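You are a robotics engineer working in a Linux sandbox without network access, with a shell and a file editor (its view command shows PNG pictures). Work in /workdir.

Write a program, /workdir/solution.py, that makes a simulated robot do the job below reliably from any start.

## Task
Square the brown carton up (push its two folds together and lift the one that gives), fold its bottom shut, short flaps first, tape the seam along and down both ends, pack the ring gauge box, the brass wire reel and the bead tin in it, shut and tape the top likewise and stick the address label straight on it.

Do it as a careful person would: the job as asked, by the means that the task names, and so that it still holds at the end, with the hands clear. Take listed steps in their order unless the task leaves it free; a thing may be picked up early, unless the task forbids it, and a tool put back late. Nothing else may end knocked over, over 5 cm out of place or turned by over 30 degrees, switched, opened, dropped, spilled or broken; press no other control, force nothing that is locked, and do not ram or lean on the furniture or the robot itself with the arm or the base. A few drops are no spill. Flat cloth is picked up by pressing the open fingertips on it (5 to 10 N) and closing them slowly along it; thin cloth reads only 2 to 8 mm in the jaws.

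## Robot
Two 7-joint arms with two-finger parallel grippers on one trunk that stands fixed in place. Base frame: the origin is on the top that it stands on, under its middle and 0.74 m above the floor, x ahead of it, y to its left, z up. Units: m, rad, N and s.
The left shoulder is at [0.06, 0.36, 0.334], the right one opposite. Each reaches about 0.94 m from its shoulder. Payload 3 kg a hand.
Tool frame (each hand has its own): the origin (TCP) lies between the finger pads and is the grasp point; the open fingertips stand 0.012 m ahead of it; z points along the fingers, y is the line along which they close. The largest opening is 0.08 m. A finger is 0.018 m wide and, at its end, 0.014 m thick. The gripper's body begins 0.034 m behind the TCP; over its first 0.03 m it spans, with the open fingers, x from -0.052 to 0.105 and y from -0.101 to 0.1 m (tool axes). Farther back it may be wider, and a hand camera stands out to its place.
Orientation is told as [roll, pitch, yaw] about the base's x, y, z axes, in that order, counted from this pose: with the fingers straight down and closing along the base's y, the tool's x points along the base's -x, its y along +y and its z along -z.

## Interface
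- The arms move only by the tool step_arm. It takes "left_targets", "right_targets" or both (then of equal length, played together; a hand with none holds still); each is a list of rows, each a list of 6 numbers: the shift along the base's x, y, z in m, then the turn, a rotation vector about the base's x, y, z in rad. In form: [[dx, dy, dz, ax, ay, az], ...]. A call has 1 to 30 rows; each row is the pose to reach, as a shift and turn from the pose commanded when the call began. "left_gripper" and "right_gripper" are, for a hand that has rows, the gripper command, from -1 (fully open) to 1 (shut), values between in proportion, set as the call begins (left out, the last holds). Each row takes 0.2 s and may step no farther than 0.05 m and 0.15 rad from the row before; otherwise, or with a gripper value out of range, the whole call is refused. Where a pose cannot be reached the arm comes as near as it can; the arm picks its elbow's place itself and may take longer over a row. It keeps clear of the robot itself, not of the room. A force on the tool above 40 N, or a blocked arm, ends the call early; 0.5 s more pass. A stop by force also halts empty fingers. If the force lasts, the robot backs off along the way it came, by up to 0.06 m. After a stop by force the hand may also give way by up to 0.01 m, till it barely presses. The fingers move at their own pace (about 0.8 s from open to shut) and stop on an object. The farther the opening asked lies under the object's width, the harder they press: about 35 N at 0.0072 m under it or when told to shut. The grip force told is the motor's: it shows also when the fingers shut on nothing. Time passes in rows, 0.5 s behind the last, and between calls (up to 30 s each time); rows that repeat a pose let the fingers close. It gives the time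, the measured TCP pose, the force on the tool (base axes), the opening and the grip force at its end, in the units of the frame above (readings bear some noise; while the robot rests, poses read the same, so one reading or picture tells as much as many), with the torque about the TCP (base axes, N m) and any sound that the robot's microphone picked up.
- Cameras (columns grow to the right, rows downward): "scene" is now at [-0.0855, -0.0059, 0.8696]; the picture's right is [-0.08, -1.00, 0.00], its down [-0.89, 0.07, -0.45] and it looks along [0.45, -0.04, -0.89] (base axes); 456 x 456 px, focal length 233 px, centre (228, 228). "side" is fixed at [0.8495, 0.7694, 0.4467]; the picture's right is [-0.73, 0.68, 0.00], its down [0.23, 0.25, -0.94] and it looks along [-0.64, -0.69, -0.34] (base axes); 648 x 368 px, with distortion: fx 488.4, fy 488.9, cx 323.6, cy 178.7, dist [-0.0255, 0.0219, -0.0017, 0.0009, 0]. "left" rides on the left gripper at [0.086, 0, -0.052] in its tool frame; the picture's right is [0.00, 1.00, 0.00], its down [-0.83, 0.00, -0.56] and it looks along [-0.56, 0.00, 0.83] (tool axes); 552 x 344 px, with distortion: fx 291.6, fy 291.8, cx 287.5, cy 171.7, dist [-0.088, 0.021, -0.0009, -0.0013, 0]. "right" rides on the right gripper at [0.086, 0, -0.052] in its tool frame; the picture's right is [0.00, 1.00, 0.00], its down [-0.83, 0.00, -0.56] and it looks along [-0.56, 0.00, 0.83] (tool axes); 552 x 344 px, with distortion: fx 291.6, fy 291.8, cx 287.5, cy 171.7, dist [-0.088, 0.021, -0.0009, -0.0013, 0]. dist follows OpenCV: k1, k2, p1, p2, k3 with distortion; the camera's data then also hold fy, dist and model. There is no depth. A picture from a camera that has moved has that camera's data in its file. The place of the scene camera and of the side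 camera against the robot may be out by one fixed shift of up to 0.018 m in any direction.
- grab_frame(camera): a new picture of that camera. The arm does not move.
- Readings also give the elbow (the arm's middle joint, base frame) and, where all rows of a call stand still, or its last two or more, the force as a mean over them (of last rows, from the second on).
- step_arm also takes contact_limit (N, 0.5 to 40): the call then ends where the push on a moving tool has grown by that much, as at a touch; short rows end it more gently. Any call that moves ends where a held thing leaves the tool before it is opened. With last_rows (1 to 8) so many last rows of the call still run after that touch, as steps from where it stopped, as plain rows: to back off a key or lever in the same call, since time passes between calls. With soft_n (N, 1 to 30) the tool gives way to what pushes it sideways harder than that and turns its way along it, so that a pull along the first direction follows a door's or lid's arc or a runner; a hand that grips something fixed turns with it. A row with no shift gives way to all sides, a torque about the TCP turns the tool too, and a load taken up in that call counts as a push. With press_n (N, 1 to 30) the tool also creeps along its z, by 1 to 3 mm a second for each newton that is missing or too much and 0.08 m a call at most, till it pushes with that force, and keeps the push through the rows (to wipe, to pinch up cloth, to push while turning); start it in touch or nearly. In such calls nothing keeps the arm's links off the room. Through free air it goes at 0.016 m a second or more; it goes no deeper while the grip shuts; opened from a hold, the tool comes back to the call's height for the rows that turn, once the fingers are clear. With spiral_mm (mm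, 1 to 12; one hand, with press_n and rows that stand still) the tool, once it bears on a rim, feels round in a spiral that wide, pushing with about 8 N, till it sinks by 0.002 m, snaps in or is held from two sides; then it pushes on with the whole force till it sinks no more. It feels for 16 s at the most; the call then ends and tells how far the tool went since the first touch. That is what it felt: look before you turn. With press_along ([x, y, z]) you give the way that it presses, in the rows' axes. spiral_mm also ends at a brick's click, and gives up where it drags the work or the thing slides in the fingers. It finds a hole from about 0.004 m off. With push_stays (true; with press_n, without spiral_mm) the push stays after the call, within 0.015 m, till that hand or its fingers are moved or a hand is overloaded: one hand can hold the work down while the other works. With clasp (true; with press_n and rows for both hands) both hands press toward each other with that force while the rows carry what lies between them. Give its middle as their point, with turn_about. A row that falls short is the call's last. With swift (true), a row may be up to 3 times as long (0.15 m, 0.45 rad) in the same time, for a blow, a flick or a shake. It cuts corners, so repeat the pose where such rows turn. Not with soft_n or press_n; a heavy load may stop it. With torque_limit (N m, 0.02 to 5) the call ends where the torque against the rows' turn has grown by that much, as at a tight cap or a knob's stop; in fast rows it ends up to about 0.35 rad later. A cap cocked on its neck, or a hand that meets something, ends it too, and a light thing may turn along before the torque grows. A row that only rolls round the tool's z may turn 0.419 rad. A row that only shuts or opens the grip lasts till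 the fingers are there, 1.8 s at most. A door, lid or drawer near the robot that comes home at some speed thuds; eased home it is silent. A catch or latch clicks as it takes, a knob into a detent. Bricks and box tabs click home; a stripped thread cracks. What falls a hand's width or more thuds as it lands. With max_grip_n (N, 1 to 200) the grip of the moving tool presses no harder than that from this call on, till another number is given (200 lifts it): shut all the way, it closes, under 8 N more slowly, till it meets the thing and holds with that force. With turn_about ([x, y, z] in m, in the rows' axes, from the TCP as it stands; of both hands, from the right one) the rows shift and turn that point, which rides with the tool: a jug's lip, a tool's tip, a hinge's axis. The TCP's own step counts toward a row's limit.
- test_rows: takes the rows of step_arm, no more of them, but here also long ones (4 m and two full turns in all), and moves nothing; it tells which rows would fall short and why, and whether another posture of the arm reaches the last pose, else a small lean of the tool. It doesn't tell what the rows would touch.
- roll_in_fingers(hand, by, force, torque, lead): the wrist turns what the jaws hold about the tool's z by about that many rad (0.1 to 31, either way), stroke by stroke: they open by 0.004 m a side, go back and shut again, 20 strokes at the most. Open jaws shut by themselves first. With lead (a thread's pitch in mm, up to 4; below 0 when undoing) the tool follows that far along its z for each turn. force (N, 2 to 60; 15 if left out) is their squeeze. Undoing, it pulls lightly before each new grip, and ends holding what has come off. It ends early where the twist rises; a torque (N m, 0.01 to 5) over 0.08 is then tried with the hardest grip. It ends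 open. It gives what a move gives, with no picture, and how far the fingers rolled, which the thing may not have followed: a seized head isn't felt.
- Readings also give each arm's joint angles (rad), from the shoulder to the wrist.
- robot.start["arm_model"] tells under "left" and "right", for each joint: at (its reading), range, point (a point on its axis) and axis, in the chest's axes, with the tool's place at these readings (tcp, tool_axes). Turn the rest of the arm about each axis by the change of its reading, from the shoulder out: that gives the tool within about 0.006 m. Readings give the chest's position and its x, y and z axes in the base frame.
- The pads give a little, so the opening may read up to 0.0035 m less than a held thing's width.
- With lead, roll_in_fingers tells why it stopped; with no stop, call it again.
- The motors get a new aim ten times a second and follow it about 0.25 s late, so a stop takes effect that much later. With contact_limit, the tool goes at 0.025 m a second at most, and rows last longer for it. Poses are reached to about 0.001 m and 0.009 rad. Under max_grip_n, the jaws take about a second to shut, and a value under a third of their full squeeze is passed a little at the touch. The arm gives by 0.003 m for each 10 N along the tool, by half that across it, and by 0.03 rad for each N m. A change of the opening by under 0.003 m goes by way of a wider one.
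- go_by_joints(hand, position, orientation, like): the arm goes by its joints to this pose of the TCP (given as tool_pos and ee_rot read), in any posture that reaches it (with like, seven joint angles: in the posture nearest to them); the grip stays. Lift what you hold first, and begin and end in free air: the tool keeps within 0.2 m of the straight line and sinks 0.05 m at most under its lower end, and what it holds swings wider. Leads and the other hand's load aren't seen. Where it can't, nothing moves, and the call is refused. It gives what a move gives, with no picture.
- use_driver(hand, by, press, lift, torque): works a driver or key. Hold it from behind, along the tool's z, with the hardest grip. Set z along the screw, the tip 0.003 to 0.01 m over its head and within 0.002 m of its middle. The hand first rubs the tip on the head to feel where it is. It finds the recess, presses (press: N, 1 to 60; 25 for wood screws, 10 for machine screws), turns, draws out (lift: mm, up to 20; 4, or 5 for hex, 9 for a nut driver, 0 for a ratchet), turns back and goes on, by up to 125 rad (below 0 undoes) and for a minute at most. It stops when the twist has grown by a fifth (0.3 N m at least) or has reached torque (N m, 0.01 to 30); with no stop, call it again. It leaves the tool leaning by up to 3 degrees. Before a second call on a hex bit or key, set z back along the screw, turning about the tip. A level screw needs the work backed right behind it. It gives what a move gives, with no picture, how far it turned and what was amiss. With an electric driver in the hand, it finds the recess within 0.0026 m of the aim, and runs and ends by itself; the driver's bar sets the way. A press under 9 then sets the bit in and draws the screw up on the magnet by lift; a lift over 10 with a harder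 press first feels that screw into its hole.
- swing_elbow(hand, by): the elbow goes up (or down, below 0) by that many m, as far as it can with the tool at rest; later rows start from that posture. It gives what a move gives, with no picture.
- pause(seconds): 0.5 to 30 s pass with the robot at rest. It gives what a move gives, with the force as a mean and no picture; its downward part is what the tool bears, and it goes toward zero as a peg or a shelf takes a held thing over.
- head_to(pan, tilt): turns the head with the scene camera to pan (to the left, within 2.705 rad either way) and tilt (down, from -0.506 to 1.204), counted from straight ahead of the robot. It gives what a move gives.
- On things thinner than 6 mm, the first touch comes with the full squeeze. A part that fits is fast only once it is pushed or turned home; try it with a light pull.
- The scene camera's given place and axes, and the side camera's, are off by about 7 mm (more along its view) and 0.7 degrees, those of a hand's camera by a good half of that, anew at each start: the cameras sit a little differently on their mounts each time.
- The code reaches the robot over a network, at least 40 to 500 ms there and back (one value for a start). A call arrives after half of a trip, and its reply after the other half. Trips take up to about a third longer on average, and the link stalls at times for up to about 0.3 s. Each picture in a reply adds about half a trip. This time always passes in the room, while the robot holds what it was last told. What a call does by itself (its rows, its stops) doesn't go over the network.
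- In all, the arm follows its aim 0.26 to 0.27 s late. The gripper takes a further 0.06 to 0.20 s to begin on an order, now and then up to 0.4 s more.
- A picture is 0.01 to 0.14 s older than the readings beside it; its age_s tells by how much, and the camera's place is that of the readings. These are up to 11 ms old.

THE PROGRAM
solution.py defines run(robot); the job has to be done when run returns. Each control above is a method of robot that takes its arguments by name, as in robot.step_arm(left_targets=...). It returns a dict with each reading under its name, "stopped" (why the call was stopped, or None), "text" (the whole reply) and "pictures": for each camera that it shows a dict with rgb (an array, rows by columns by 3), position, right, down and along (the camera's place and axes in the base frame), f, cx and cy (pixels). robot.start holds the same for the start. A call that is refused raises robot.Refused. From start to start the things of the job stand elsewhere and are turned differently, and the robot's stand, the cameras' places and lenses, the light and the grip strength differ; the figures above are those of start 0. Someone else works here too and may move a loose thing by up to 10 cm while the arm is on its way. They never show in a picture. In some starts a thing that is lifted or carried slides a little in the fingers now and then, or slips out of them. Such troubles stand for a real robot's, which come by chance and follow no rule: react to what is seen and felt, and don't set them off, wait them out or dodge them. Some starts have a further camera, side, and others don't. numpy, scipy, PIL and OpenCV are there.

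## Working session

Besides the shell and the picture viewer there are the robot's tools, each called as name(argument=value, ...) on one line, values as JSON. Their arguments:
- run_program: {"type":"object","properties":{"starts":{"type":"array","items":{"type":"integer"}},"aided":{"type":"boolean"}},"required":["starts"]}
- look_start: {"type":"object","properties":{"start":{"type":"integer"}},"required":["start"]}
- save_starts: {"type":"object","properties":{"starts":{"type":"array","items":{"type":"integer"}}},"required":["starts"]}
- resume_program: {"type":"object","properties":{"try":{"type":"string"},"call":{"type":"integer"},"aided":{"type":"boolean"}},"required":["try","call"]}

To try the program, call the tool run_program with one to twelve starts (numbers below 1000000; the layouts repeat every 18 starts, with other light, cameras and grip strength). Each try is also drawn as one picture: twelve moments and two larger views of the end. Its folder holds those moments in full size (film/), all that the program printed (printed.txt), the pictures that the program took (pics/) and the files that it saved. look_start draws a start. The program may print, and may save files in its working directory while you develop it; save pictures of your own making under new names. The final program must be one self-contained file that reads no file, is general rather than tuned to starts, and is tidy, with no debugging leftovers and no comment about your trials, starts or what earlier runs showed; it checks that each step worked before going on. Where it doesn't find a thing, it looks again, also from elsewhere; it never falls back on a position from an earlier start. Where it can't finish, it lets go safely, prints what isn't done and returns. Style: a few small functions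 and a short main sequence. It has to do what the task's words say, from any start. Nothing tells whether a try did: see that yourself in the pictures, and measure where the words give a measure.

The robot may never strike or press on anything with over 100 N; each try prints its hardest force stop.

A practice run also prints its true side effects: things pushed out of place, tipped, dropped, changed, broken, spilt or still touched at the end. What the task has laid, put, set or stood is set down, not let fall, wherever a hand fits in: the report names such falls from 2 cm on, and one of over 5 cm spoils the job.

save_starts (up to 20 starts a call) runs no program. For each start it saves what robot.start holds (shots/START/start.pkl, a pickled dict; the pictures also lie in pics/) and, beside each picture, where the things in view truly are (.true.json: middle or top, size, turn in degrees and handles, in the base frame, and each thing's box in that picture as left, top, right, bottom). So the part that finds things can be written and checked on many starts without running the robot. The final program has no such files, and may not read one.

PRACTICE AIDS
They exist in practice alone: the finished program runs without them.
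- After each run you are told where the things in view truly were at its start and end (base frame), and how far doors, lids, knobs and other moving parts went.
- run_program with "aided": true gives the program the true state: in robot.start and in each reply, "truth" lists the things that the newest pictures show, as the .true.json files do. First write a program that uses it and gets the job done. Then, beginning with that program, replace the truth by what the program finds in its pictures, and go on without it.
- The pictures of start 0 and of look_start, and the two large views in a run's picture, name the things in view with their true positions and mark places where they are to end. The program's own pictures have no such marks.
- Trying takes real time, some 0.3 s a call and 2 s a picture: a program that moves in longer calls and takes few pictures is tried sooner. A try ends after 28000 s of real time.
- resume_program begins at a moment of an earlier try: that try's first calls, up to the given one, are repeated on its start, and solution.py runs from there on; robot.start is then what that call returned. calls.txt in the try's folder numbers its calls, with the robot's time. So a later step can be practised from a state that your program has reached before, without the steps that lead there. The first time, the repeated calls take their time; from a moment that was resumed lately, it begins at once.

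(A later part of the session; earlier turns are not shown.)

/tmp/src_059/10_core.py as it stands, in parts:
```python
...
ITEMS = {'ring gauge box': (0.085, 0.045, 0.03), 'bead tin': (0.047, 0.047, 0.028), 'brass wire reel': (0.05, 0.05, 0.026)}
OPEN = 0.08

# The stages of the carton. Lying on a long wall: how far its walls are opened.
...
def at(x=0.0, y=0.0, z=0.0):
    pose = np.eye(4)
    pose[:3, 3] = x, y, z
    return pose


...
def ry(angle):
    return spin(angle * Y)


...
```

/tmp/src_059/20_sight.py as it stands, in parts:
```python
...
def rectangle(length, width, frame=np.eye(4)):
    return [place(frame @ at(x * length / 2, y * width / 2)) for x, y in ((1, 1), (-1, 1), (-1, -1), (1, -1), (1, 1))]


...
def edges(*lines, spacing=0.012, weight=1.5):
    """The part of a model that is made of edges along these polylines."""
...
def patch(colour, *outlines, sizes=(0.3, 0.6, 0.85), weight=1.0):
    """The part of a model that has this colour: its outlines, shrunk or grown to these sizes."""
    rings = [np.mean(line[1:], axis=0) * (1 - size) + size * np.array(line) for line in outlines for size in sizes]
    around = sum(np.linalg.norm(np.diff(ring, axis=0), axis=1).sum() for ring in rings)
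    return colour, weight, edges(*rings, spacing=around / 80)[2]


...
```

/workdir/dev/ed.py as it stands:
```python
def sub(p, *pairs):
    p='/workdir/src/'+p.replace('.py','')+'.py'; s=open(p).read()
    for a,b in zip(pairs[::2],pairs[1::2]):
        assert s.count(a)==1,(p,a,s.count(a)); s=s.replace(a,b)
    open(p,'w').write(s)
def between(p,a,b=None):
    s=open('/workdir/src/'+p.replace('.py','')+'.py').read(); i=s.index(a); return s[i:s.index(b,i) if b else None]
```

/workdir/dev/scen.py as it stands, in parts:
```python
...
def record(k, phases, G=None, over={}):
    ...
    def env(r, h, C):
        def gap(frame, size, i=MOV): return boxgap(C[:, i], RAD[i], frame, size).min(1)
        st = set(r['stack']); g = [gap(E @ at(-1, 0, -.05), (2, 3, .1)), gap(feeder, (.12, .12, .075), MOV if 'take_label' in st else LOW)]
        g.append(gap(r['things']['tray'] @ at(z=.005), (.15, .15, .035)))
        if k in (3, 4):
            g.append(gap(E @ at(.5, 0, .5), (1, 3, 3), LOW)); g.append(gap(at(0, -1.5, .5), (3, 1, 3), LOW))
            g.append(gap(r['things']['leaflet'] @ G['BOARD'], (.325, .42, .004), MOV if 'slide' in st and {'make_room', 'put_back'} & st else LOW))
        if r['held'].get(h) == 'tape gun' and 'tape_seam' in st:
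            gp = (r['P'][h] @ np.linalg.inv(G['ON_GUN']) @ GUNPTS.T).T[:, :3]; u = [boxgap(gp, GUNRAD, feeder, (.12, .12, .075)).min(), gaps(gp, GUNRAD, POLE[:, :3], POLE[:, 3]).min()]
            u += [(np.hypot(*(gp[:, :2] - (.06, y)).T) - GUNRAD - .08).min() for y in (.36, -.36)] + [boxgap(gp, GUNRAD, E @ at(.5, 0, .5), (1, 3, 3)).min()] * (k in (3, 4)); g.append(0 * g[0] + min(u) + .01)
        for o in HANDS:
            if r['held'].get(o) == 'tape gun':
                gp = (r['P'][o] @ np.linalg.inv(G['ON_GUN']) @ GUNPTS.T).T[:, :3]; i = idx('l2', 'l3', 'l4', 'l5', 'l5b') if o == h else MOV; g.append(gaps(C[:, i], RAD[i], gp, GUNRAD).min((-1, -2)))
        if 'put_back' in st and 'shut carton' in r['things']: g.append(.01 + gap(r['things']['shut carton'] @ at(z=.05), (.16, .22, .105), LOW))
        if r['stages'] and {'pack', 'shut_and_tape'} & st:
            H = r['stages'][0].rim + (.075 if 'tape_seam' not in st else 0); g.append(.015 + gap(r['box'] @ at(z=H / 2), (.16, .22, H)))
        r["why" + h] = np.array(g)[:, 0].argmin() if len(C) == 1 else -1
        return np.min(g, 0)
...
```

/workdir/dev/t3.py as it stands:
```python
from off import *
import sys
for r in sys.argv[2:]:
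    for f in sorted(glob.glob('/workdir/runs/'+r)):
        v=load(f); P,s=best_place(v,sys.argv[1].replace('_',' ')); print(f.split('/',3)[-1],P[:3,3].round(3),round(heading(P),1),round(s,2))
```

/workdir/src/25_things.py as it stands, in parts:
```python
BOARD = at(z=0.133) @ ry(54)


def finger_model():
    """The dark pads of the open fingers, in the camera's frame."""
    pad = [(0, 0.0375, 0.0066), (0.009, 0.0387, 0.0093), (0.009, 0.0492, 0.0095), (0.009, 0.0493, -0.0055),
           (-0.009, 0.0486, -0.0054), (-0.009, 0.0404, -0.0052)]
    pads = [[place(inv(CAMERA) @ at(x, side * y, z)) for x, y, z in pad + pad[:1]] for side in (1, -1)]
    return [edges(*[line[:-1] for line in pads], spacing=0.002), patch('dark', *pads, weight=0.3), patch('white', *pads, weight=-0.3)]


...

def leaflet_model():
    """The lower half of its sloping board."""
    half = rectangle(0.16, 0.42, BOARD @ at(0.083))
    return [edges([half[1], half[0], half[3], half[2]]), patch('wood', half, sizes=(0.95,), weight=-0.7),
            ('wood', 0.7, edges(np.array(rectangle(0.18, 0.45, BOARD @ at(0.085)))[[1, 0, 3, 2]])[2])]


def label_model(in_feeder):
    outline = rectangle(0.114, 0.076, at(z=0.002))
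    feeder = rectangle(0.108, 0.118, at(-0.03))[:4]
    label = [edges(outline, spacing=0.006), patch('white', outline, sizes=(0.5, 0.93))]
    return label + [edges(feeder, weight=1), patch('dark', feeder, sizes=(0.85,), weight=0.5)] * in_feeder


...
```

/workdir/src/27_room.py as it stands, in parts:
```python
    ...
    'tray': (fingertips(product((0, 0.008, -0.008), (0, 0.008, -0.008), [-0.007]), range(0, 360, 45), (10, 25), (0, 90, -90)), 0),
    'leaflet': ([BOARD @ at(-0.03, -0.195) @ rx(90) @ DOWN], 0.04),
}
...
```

View /tmp/m.png

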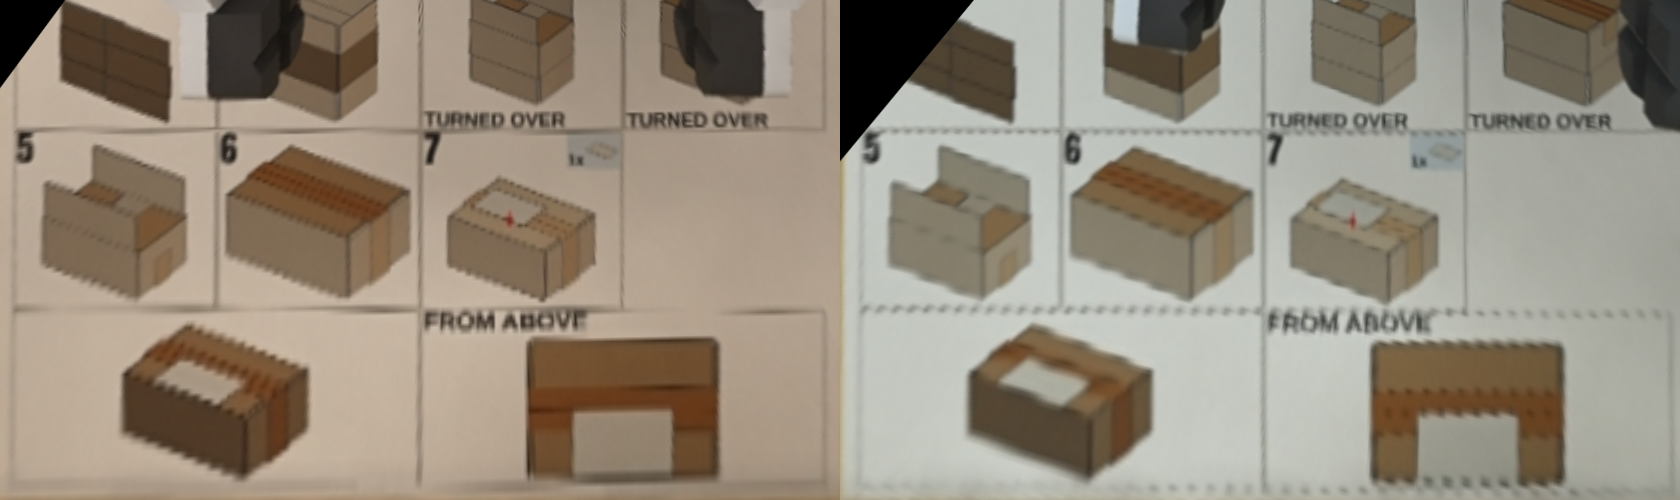

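```bash
cd /workdir/dev; python - <<'E'
from ed import *
sub('25_things', between('25_things', "def leaflet_model", "\n\ndef label_model"), '''def leaflet_model():
    """The lower half of its sloping board, with the drawings there."""
    half, rim = [np.array(rectangle(0.16 + grown, 0.42 + grown, BOARD @ at(-0.08)))[[1, 0, 3, 2]] for grown in (0, -0.024)]
    drawings = [rectangle(0.05, 0.07, BOARD @ at(-x, y)) for x, y in ((0.05, -0.1), (0.06, 0.1), (0.135, -0.15), (0.135, -0.05))]
    return [edges(half), ('white', 1, edges(rim)[2]), patch('white', *drawings, weight=-1.2), patch('wood', *drawings, weight=-0.5)]
''', "BOARD = at(z=0.133) @ ry(54)\n\n\n", "")
sub('10_core', "OPEN = 0.08\n", "OPEN = 0.08\n")
sub('25_things', "def finger_model", "BOARD = at(0.099, 0, 0.003) @ ry(60)\n\n\ndef finger_model")
sub('27_room', "BOARD @ at(-0.03, -0.195)", "BOARD @ at(-0.18, -0.195, -0.001)")
s=open('scen.py').read().replace("G['BOARD'], (.325, .42, .004)","G['BOARD'] @ at(-.151), (.302, .42, .004)"); open('scen.py','w').write(s)
E
python t3.py leaflet '059_start[34]/p01[135]*' '059_start[34]/p00[4579]*'; python scen.py 3,4 make,put,tape,tape2 | cut -c1-250| sed 's/\[.*\] //' | grep -v "jump=[0-9.]*$"
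```

```text
059_start3/p011_make_right.pkl [ 0.023 -0.638  0.   ] -179.5 0.43
059_start3/p013_make_right.pkl [ 0.515 -0.26   0.   ] -179.9 0.8
059_start3/p015_make_right.pkl [0.348 0.374 0.   ] 89.9 0.39
059_start4/p011_make_right.pkl [ 0.125 -0.19   0.   ] -149.3 0.34
059_start4/p013_make_right.pkl [ 0.512 -0.237  0.   ] -172.1 0.82
059_start4/p015_make_right.pkl [ 0.511 -0.237  0.   ] -172.1 0.42
059_start3/p004_survey_left.pkl [0.149 0.566 0.   ] -89.9 0.42
059_start3/p005_survey_right.pkl [ 0.516 -0.299  0.   ] 180.0 0.4
059_start3/p007_make_right.pkl [ 0.517 -0.259  0.   ] -180.0 0.51
059_start3/p009_make_right.pkl [-0.174 -0.238  0.   ] 0.1 0.33
059_start4/p004_survey_left.pkl [-0.007  0.643  0.   ] -10.0 0.3
059_start4/p005_survey_right.pkl [ 0.511 -0.227  0.   ] -171.9 0.48
059_start4/p007_make_right.pkl [ 0.513 -0.236  0.   ] -172.5 0.58
059_start4/p009_make_right.pkl [0.039 0.162 0.   ] -92.0 0.37
3 park R env=-0.052@slide:slid+27
3 park L arms=0.034@slide:slid+17 cross=-0.010@slide:slid+17
3 picking R arms=0.034@slide:slid+17 cross=-0.010@slide:slid+17
3 park L arms=0.034@slide:slid+27 cross=0.009@slide:slid+26
3 picking R arms=0.034@slide:slid+27 cross=0.009@slide:slid+26
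3 beside the gun L env=-0.007@hold_back_flap:hold+5 arms=0.039@tape_seam:tape+31
3 back flap L env=-0.029@hold_back_flap:hold+3
3 taping R lim4=0.080@tape_seam:tape+36 env=-0.050@tape_seam:tape+20
3 beside the gun L env=-0.024@tape_seam:tape+37
3 total 55.8
4 park R env=-0.051@slide:slid+21
4 back flap L env=-0.008@start
4 beside the gun L env=0.006@hold_back_flap:hold+5 arms=0.039@tape_seam:tape+31
4 back flap L env=-0.034@hold_back_flap:hold+3
4 taping R lim4=0.080@tape_seam:tape+36 env=-0.033@tape_seam:tape+19
4 beside the gun L env=-0.034@hold_back_flap:hold+4
4 total 45.5
```

```bash
cd /workdir; wc -l src/*.py; cat src/10_core.py
```

```text
  319 src/10_core.py
  124 src/20_sight.py
  209 src/25_things.py
   91 src/27_room.py
  105 src/30_square.py
  184 src/40_shut.py
   64 src/50_turn.py
   89 src/60_pack.py
   45 src/70_label.py
   45 src/90_main.py
 1275 total
"""Squares a flat carton up, shuts and tapes its bottom, packs it, shuts and tapes its top and labels it.

Poses are 4 x 4 matrices in the base frame; lengths are in m and angles in degrees.
"""
from collections import namedtuple
from contextlib import suppress
from itertools import product

import cv2
import numpy as np
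from scipy.spatial.transform import Rotation

LONG, WIDE, WALL, FLAP, CARD, TAPE = 0.21, 0.15, 0.101, 0.075, 0.004, 0.048
FLAP_TIP = WALL / 2 + FLAP
UPSIDE_DOWN, UPRIGHT = FLAP + WALL + 0.001, CARD + WALL
SPLAY = -76
X, Y, Z = np.eye(3)
DOWN = np.diag([-1.0, 1.0, -1.0, 1.0])
SIDE = {'left': 1, 'right': -1}
SHOULDER = {'left': np.array([0.06, 0.36, 0.334]), 'right': np.array([0.06, -0.36, 0.334])}
ITEMS = {'ring gauge box': (0.085, 0.045, 0.03), 'bead tin': (0.047, 0.047, 0.028), 'brass wire reel': (0.05, 0.05, 0.026)}
OPEN = 0.08

# The stages of the carton. Lying on a long wall: how far its walls are opened.
# Standing: the height of its upper creases, and how far its front, back and short flaps are folded in.
Lying = namedtuple('Lying', 'shear taped', defaults=[False])
Standing = namedtuple('Standing', 'rim front back short taped', defaults=[False])
FLAT = Lying(2)


class Trouble(Exception):
    """A step did not work."""


def require(condition, message):
    if not condition:
        raise Trouble(message)


# ---------------------------------------------------------------- geometry

def sin(angle):
    return np.sin(np.radians(angle))


def cos(angle):
    return np.cos(np.radians(angle))


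def at(x=0.0, y=0.0, z=0.0):
    pose = np.eye(4)
    pose[:3, 3] = x, y, z
    return pose


def spin(vector):
    """The turn by a rotation vector given in degrees."""
    pose = np.eye(4)
    pose[:3, :3] = Rotation.from_rotvec(np.radians(vector)).as_matrix()
    return pose


def rx(angle):
    return spin(angle * X)


def ry(angle):
    return spin(angle * Y)


def rz(angle):
    return spin(angle * Z)


def inv(pose):
    return np.linalg.inv(pose)


def place(pose):
    return pose[:3, 3]


def heading(pose):
    return np.degrees(np.arctan2(pose[1, 0], pose[0, 0]))


def apart(a, b):
    """Distance and angle between two poses."""
    turn = Rotation.from_matrix(a[:3, :3].T @ b[:3, :3]).magnitude()
    return np.linalg.norm(place(a) - place(b)), np.degrees(turn)


def tool(x=0.0, y=0.0, z=0.0, roll=0, pitch=0, yaw=0):
    """Fingers down, twisted by yaw, then leaned with the wrist toward +x (pitch) and toward -y (roll)."""
    return at(x, y, z) @ rx(roll) @ ry(pitch) @ rz(yaw) @ DOWN


def raised(pose, height):
    return at(z=height) @ pose


def backed(pose, distance):
    return pose @ at(z=-distance)


def bearing(hand, pose):
    x, y, _ = place(pose) - SHOULDER[hand]
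    return np.degrees(np.arctan2(y, x))


def eased(hand, pose, distance, height):
    """The pose, raised and shifted toward the middle of that arm's reach."""
    angle = bearing(hand, pose)
    distance *= np.interp(np.linalg.norm((place(pose) - SHOULDER[hand])[:2]), [0.4, 0.5], [1, -1])
    return at(distance * cos(angle), distance * sin(angle), height) @ pose


def touching(point, normal, turn, opening=0.0):
    """The tool pose, turned as given, whose fingertips touch a plane at that point."""
    side = np.clip(-6 * turn[:3, :3].T @ normal, -1, 1)
    return at(*point) @ turn @ at(-0.009 * side[0], -(0.014 + opening / 2) * side[1], -0.012)


def unwound(hand, pose):
    """Place, lean and twist of a tool pose; the twist is counted within the range of that hand's wrist."""
    axis = np.cross(-Z, pose[:3, 2])
    lean = axis / max(np.linalg.norm(axis), 1e-9) * np.degrees(np.arccos(np.clip(-pose[2, 2], -1, 1)))
    middle = bearing(hand, backed(pose, 0.2)) - 70 * SIDE[hand]
    twist = (heading(spin(-lean) @ pose @ DOWN) - middle + 180) % 360 - 180 + middle
    return np.r_[place(pose), lean, twist]


def wound(vector):
    return at(*vector[:3]) @ spin(vector[3:6]) @ rz(vector[6]) @ DOWN


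def around(hand, start, end):
    """The waypoints after the start that lead to the end, round that arm's base where the way is long."""
    if start is None or end is None or abs(bearing(hand, end) - bearing(hand, start)) < 70:
        return [end]
    half = at(*SHOULDER[hand]) @ rz((bearing(hand, end) - bearing(hand, start)) / 2) @ at(*-SHOULDER[hand])
    middle = wound((unwound(hand, half @ start) + unwound(hand, inv(half) @ end)) / 2)
    return around(hand, start, middle) + around(hand, middle, end)


def clearance(pose, opening, obstacles):
    """How near the hand and its wrist come to boxes, each given by frame, size and rounding."""
    fingers = [(x, side * (opening / 2 + y), z, 0) for x in (-0.009, 0.009) for side in (1, -1)
               for y, z in ((0, 0.012), (0.014, 0.012), (0.025, -0.01))]
    body = [(x, y, z, 0) for x in (-0.025, 0.025) for y in np.linspace(-0.1, 0.1, 5) for z in (-0.034, -0.1)]
    others = [(-0.053, 0, -0.046, 0), (0.096, 0, -0.045, 0), (0.11, 0, -0.066, 0), (0, 0, -0.17, 0.07), (0, 0, -0.24, 0.08)]
    balls = np.array(fingers + body + others)
    points = np.c_[balls[:, :3], np.ones(len(balls))]
    return min((np.linalg.norm(np.maximum(np.abs(points @ (inv(frame) @ pose).T)[:, :3] - np.divide(size, 2), 0), axis=1)
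                - balls[:, 3] - rounding).min() for frame, size, rounding in obstacles)


def ease(hand, pose):
    """How well a pose suits the arm: it cannot fold its wrist to within 0.22 of its shoulder, nor twist it all round."""
    away = place(backed(pose, 0.207)) - SHOULDER[hand]
    level = away * [1, 1, 0] - pose[:3, 2] * (away[:2] @ pose[:2, 2])
    twist = abs(unwound(hand, pose)[6] - bearing(hand, backed(pose, 0.2)) + 20 * SIDE[hand])
    return 0.3 * min(np.linalg.norm(away - 0.088 * level / np.linalg.norm(level)), 0.27) - twist / 5e4 - max(twist - 120, 0) / 1e3


# ---------------------------------------------------------------- the robot

FIXED_PARTS = [(at(z=0.04), (0.08, 0, 0.05), 0.035), (at(-0.025, 0, 0.25), (0.05, 0, 0.5), 0.022)]
FIXED_PARTS += [(at(x, 0.36 * side, z), size, 0.068) for side in SIDE.values() for x, z, size in
                ((0.02, 0.03, (0.08, 0, 0.06)), (0.06, 0.2, (0, 0, 0.3)), (0.06, 0.334, (0, 0.11, 0)))]
PARKED = {hand: tool(0.45, 0.517 * side, 0.33, yaw=22 * side) for hand, side in SIDE.items()}

# Joint angles from which each job keeps clear of the joints' limits and of the other arm,
# with the carton's front turned away from the robot and turned toward it.
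POSTURES = {
    'park': ([-0.44, -0.38, 0.06, 2.48, 0.02, 1.05, -0.02], [-0.44, -0.38, 0.06, 2.48, 0.02, 1.05, -0.02]),
    'left fold': ([-0.1, -0.2, 0.0, 2.8, 0.1, 1.0, -0.4], [-0.1, 0.1, -0.1, 2.5, 0.1, 0.4, -0.3]),
    'right fold': ([0.8, -0.1, 0.3, 2.7, 0.0, 0.6, -0.3], [0.6, 0.3, 0.1, 2.1, -0.1, 0.7, -0.7]),
    'upper flap': ([0.5, 1.0, 0.1, 1.2, 0.9, 2.1, -0.85], [0.4, 0.1, 0.7, 2.4, -1.4, 0.8, 0.5]),
    'front flap': ([-0.4, 1.2, 1.1, 1.4, -0.4, 2.2, -2.3], [1.5, -1.1, -1.0, 2.8, -1.3, 0.9, 1.0]),
    'splaying': ([0.7, -0.4, -0.1, 2.8, 0.0, 0.9, -2.8], [2.0, -0.9, -1.4, 2.4, -1.1, 1.1, 0.9]),
    'picking': ([0.3, -0.2, 0.1, 2.4, 0.3, 1.7, 0.3], [1.1, 0.4, -0.2, 1.8, 0.8, 1.7, 0.7]),
    'short flaps': ([1.0, 0.1, 0.2, 2.3, -0.2, 0.8, 1.6], [-0.2, 1.0, 1.2, 1.6, -0.9, 1.3, -1.6]),
    'back flap': ([0.7, -0.35, 0.7, 2.6, 0.6, 0.8, -0.4], [-0.5, 0.7, 1.3, 2.2, -0.8, 0.8, 0.0]),
    'gun out': ([-1.2, 0.55, 1.1, 2.0, -0.5, 1.4, -0.3], [-1.3, 0.6, 1.2, 2.0, -0.5, 1.2, 0.8]),
    'taping': ([-1.6, 0.9, 1.8, 2.0, -0.7, 1.9, -2.5], [-1.7, 0.8, 1.6, 2.3, -2.4, 0.0, 1.7]),
    'beside the gun': ([0.1, -0.5, 1.3, 2.5, 0.6, 0.9, 0.9], [-0.5, 0.9, 1.3, 2.1, -1.0, 1.1, -1.5]),
    'gun back': ([0, 0.3, -0.3, 1.9, 0, 1.4, -0.8], [-1.2, -0.3, 0.9, 2.2, 0.5, 1.3, 0.6]),
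    'left end': ([-0.5, 1.3, 0.7, 1.6, 0.2, 2.3, -0.7], [-1.4, -0.8, 1.5, 2.7, 2.2, 1.3, -3.4]),
    'right end': ([0.5, 1.3, 0.0, 1.2, 1.1, 2.5, -0.8], [-0.8, 0.5, 1.6, 2.7, -2.2, 1.0, 1.1]),
}


class Rig:
    """The robot, moved by absolute poses; left and right name the hands that work at these ends of the carton."""

    def __init__(self, robot):
        self.robot = robot
        self.state = robot.start
        self.correction = dict.fromkeys(SIDE, np.eye(4))
        self.left, self.right = SIDE
        self.stages = [FLAT]
        self.things = {}
        self.homes = {}
        self.held = {}
        self.taken = {}
        self.packed = set()

    def either(self, away, facing):
        """The one value or the other, as the carton's front is turned away from the robot or faces it."""
        return away if self.left == 'left' else facing

    def call(self, control, **arguments):
        self.state = getattr(self.robot, control)(**arguments)

    def pose(self, hand):
        turn = Rotation.from_euler('xyz', self.state[hand + '_ee_rot']).as_rotvec()
        return at(*self.state[hand + '_tool_pos']) @ spin(np.degrees(turn)) @ DOWN

    def force(self, hand):
        return np.array(self.state[hand + '_contact_force'])

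    def opening(self, hand):
        return self.state[hand + '_opening']

    def aim(self, hand):
        """The commanded pose: the measured one without what the arm gives under its load."""
        pose, force = self.pose(hand), self.force(hand)
        give = 0.00015 * (force + pose[:3, 2] * (force @ pose[:3, 2]))
        return at(*(place(pose) - give)) @ spin(-1.7 * np.array(self.state[hand + '_torque'])) @ at(*-place(pose)) @ pose

    def rows(self, paths, step, swing):
        """One call's rows toward the waypoints; those that it reaches are taken off the paths."""
        start = {hand: self.aim(hand) for hand in paths}
        last = {hand: unwound(hand, start[hand]) for hand in paths}
        rows = {hand: [] for hand in paths}
        count = 0
        while all(paths.values()):
            way = {hand: 0 * last[hand] if path[0] is None else unwound(hand, path[0]) - last[hand]
                   for hand, path in paths.items()}
            parts = 1 + int(max(max(np.linalg.norm(w[:3]) / step, (np.linalg.norm(w[3:6]) + abs(w[6])) / swing)
                                for w in way.values()))
            for _ in range(parts):
                ahead = {hand: wound(last[hand] + way[hand] / parts) for hand in paths}
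                if count == 30 or any(apart(ahead[hand], start[hand])[1] > 160 for hand in paths):
                    return rows, last
                count += 1
                for hand in paths:
                    last[hand] = last[hand] + way[hand] / parts
                    turn = Rotation.from_matrix(ahead[hand][:3, :3] @ start[hand][:3, :3].T).as_rotvec()
                    rows[hand].append(np.r_[place(ahead[hand]) - place(start[hand]), turn].tolist())
            for path in paths.values():
                path.pop(0)
        return rows, last

    def follow(self, paths, grip=None, step=0.04, swing=7.5, **options):
        """Moves the hands through their waypoints (None holds still for a row); False if a touch ended it."""
        longest = max(map(len, paths.values()))
        paths = {hand: [*path] + [None] * (longest - len(path)) for hand, path in paths.items()}
        if grip is not None:
            openings = grip if isinstance(grip, dict) else dict.fromkeys(paths, grip)
            options.update({hand + '_gripper': 1 - 2 * opening / OPEN for hand, opening in openings.items()})
        while all(paths.values()):
            rows, ends = self.rows(paths, step, swing)
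            self.call('step_arm', **{hand + '_targets': rows[hand] for hand in rows}, **options)
            if self.state['stopped']:
                for hand in paths:
                    if 'left the tool' in self.state['stopped'] and f'{hand} hand' in self.state['stopped']:
                        self.held.pop(hand, None)
                require('as was asked' in self.state['stopped'], 'a move was ' + self.state['stopped'])
                return False
            for hand in paths:
                distance, angle = apart(self.pose(hand), wound(ends[hand]))
                require('press_n' in options or (distance < 0.012 and angle < 5), f'the {hand} hand fell short')
        return True

    def move(self, left, right, **options):
        return self.follow({self.left: left, self.right: right}, **options)

    def go(self, hand, *path, **options):
        path = [pose for start, end in zip([self.pose(hand), *path], path) for pose in around(hand, start, end)]
        return self.follow({hand: path}, **options)

    def grip(self, hand, opening, **options):
        self.go(hand, *[None] * 5, grip=opening, **options)
        return self.opening(hand)

    def press(self, hand, force):
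        """Presses down, and keeps pressing until that hand is moved."""
        height = self.pose(hand)[2, 3]
        self.go(hand, *[None] * 8, press_n=force, press_along=[0, 0, -1], push_stays=True)
        require(self.pose(hand)[2, 3] > height - 0.025, f'the {hand} hand finds nothing to press on')

    def posture(self, hand, pose, purpose):
        """Goes to a pose nearby in the arm's posture for that purpose, in stages if need be."""
        joints = self.either(*POSTURES[purpose])
        angles = Rotation.from_matrix((pose @ DOWN)[:3, :3]).as_euler('xyz')
        start = np.array(self.state[hand + '_joint angles'])
        for part in (1, 0.3, 0.5, 0.75, 1):
            try:
                self.call('go_by_joints', hand=hand, position=place(pose).tolist(), orientation=angles.tolist(),
                          like=(start + part * (joints - start)).tolist())
            except self.robot.Refused:
                continue
            if part == 1:
                return
        self.go(hand, pose)

    def park(self, *hands):
        with suppress(Trouble):
            self.follow({hand: around(hand, self.pose(hand), PARKED[hand]) for hand in hands}, grip=OPEN)
        for hand in hands:
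            if np.abs(np.subtract(self.state[hand + '_joint angles'], POSTURES['park'][0])).max() > 0.25:
                self.posture(hand, PARKED[hand], 'park')

    def view(self, hand):
        return View(self.robot.grab_frame(camera=hand)['pictures'][hand], self.correction[hand])
```

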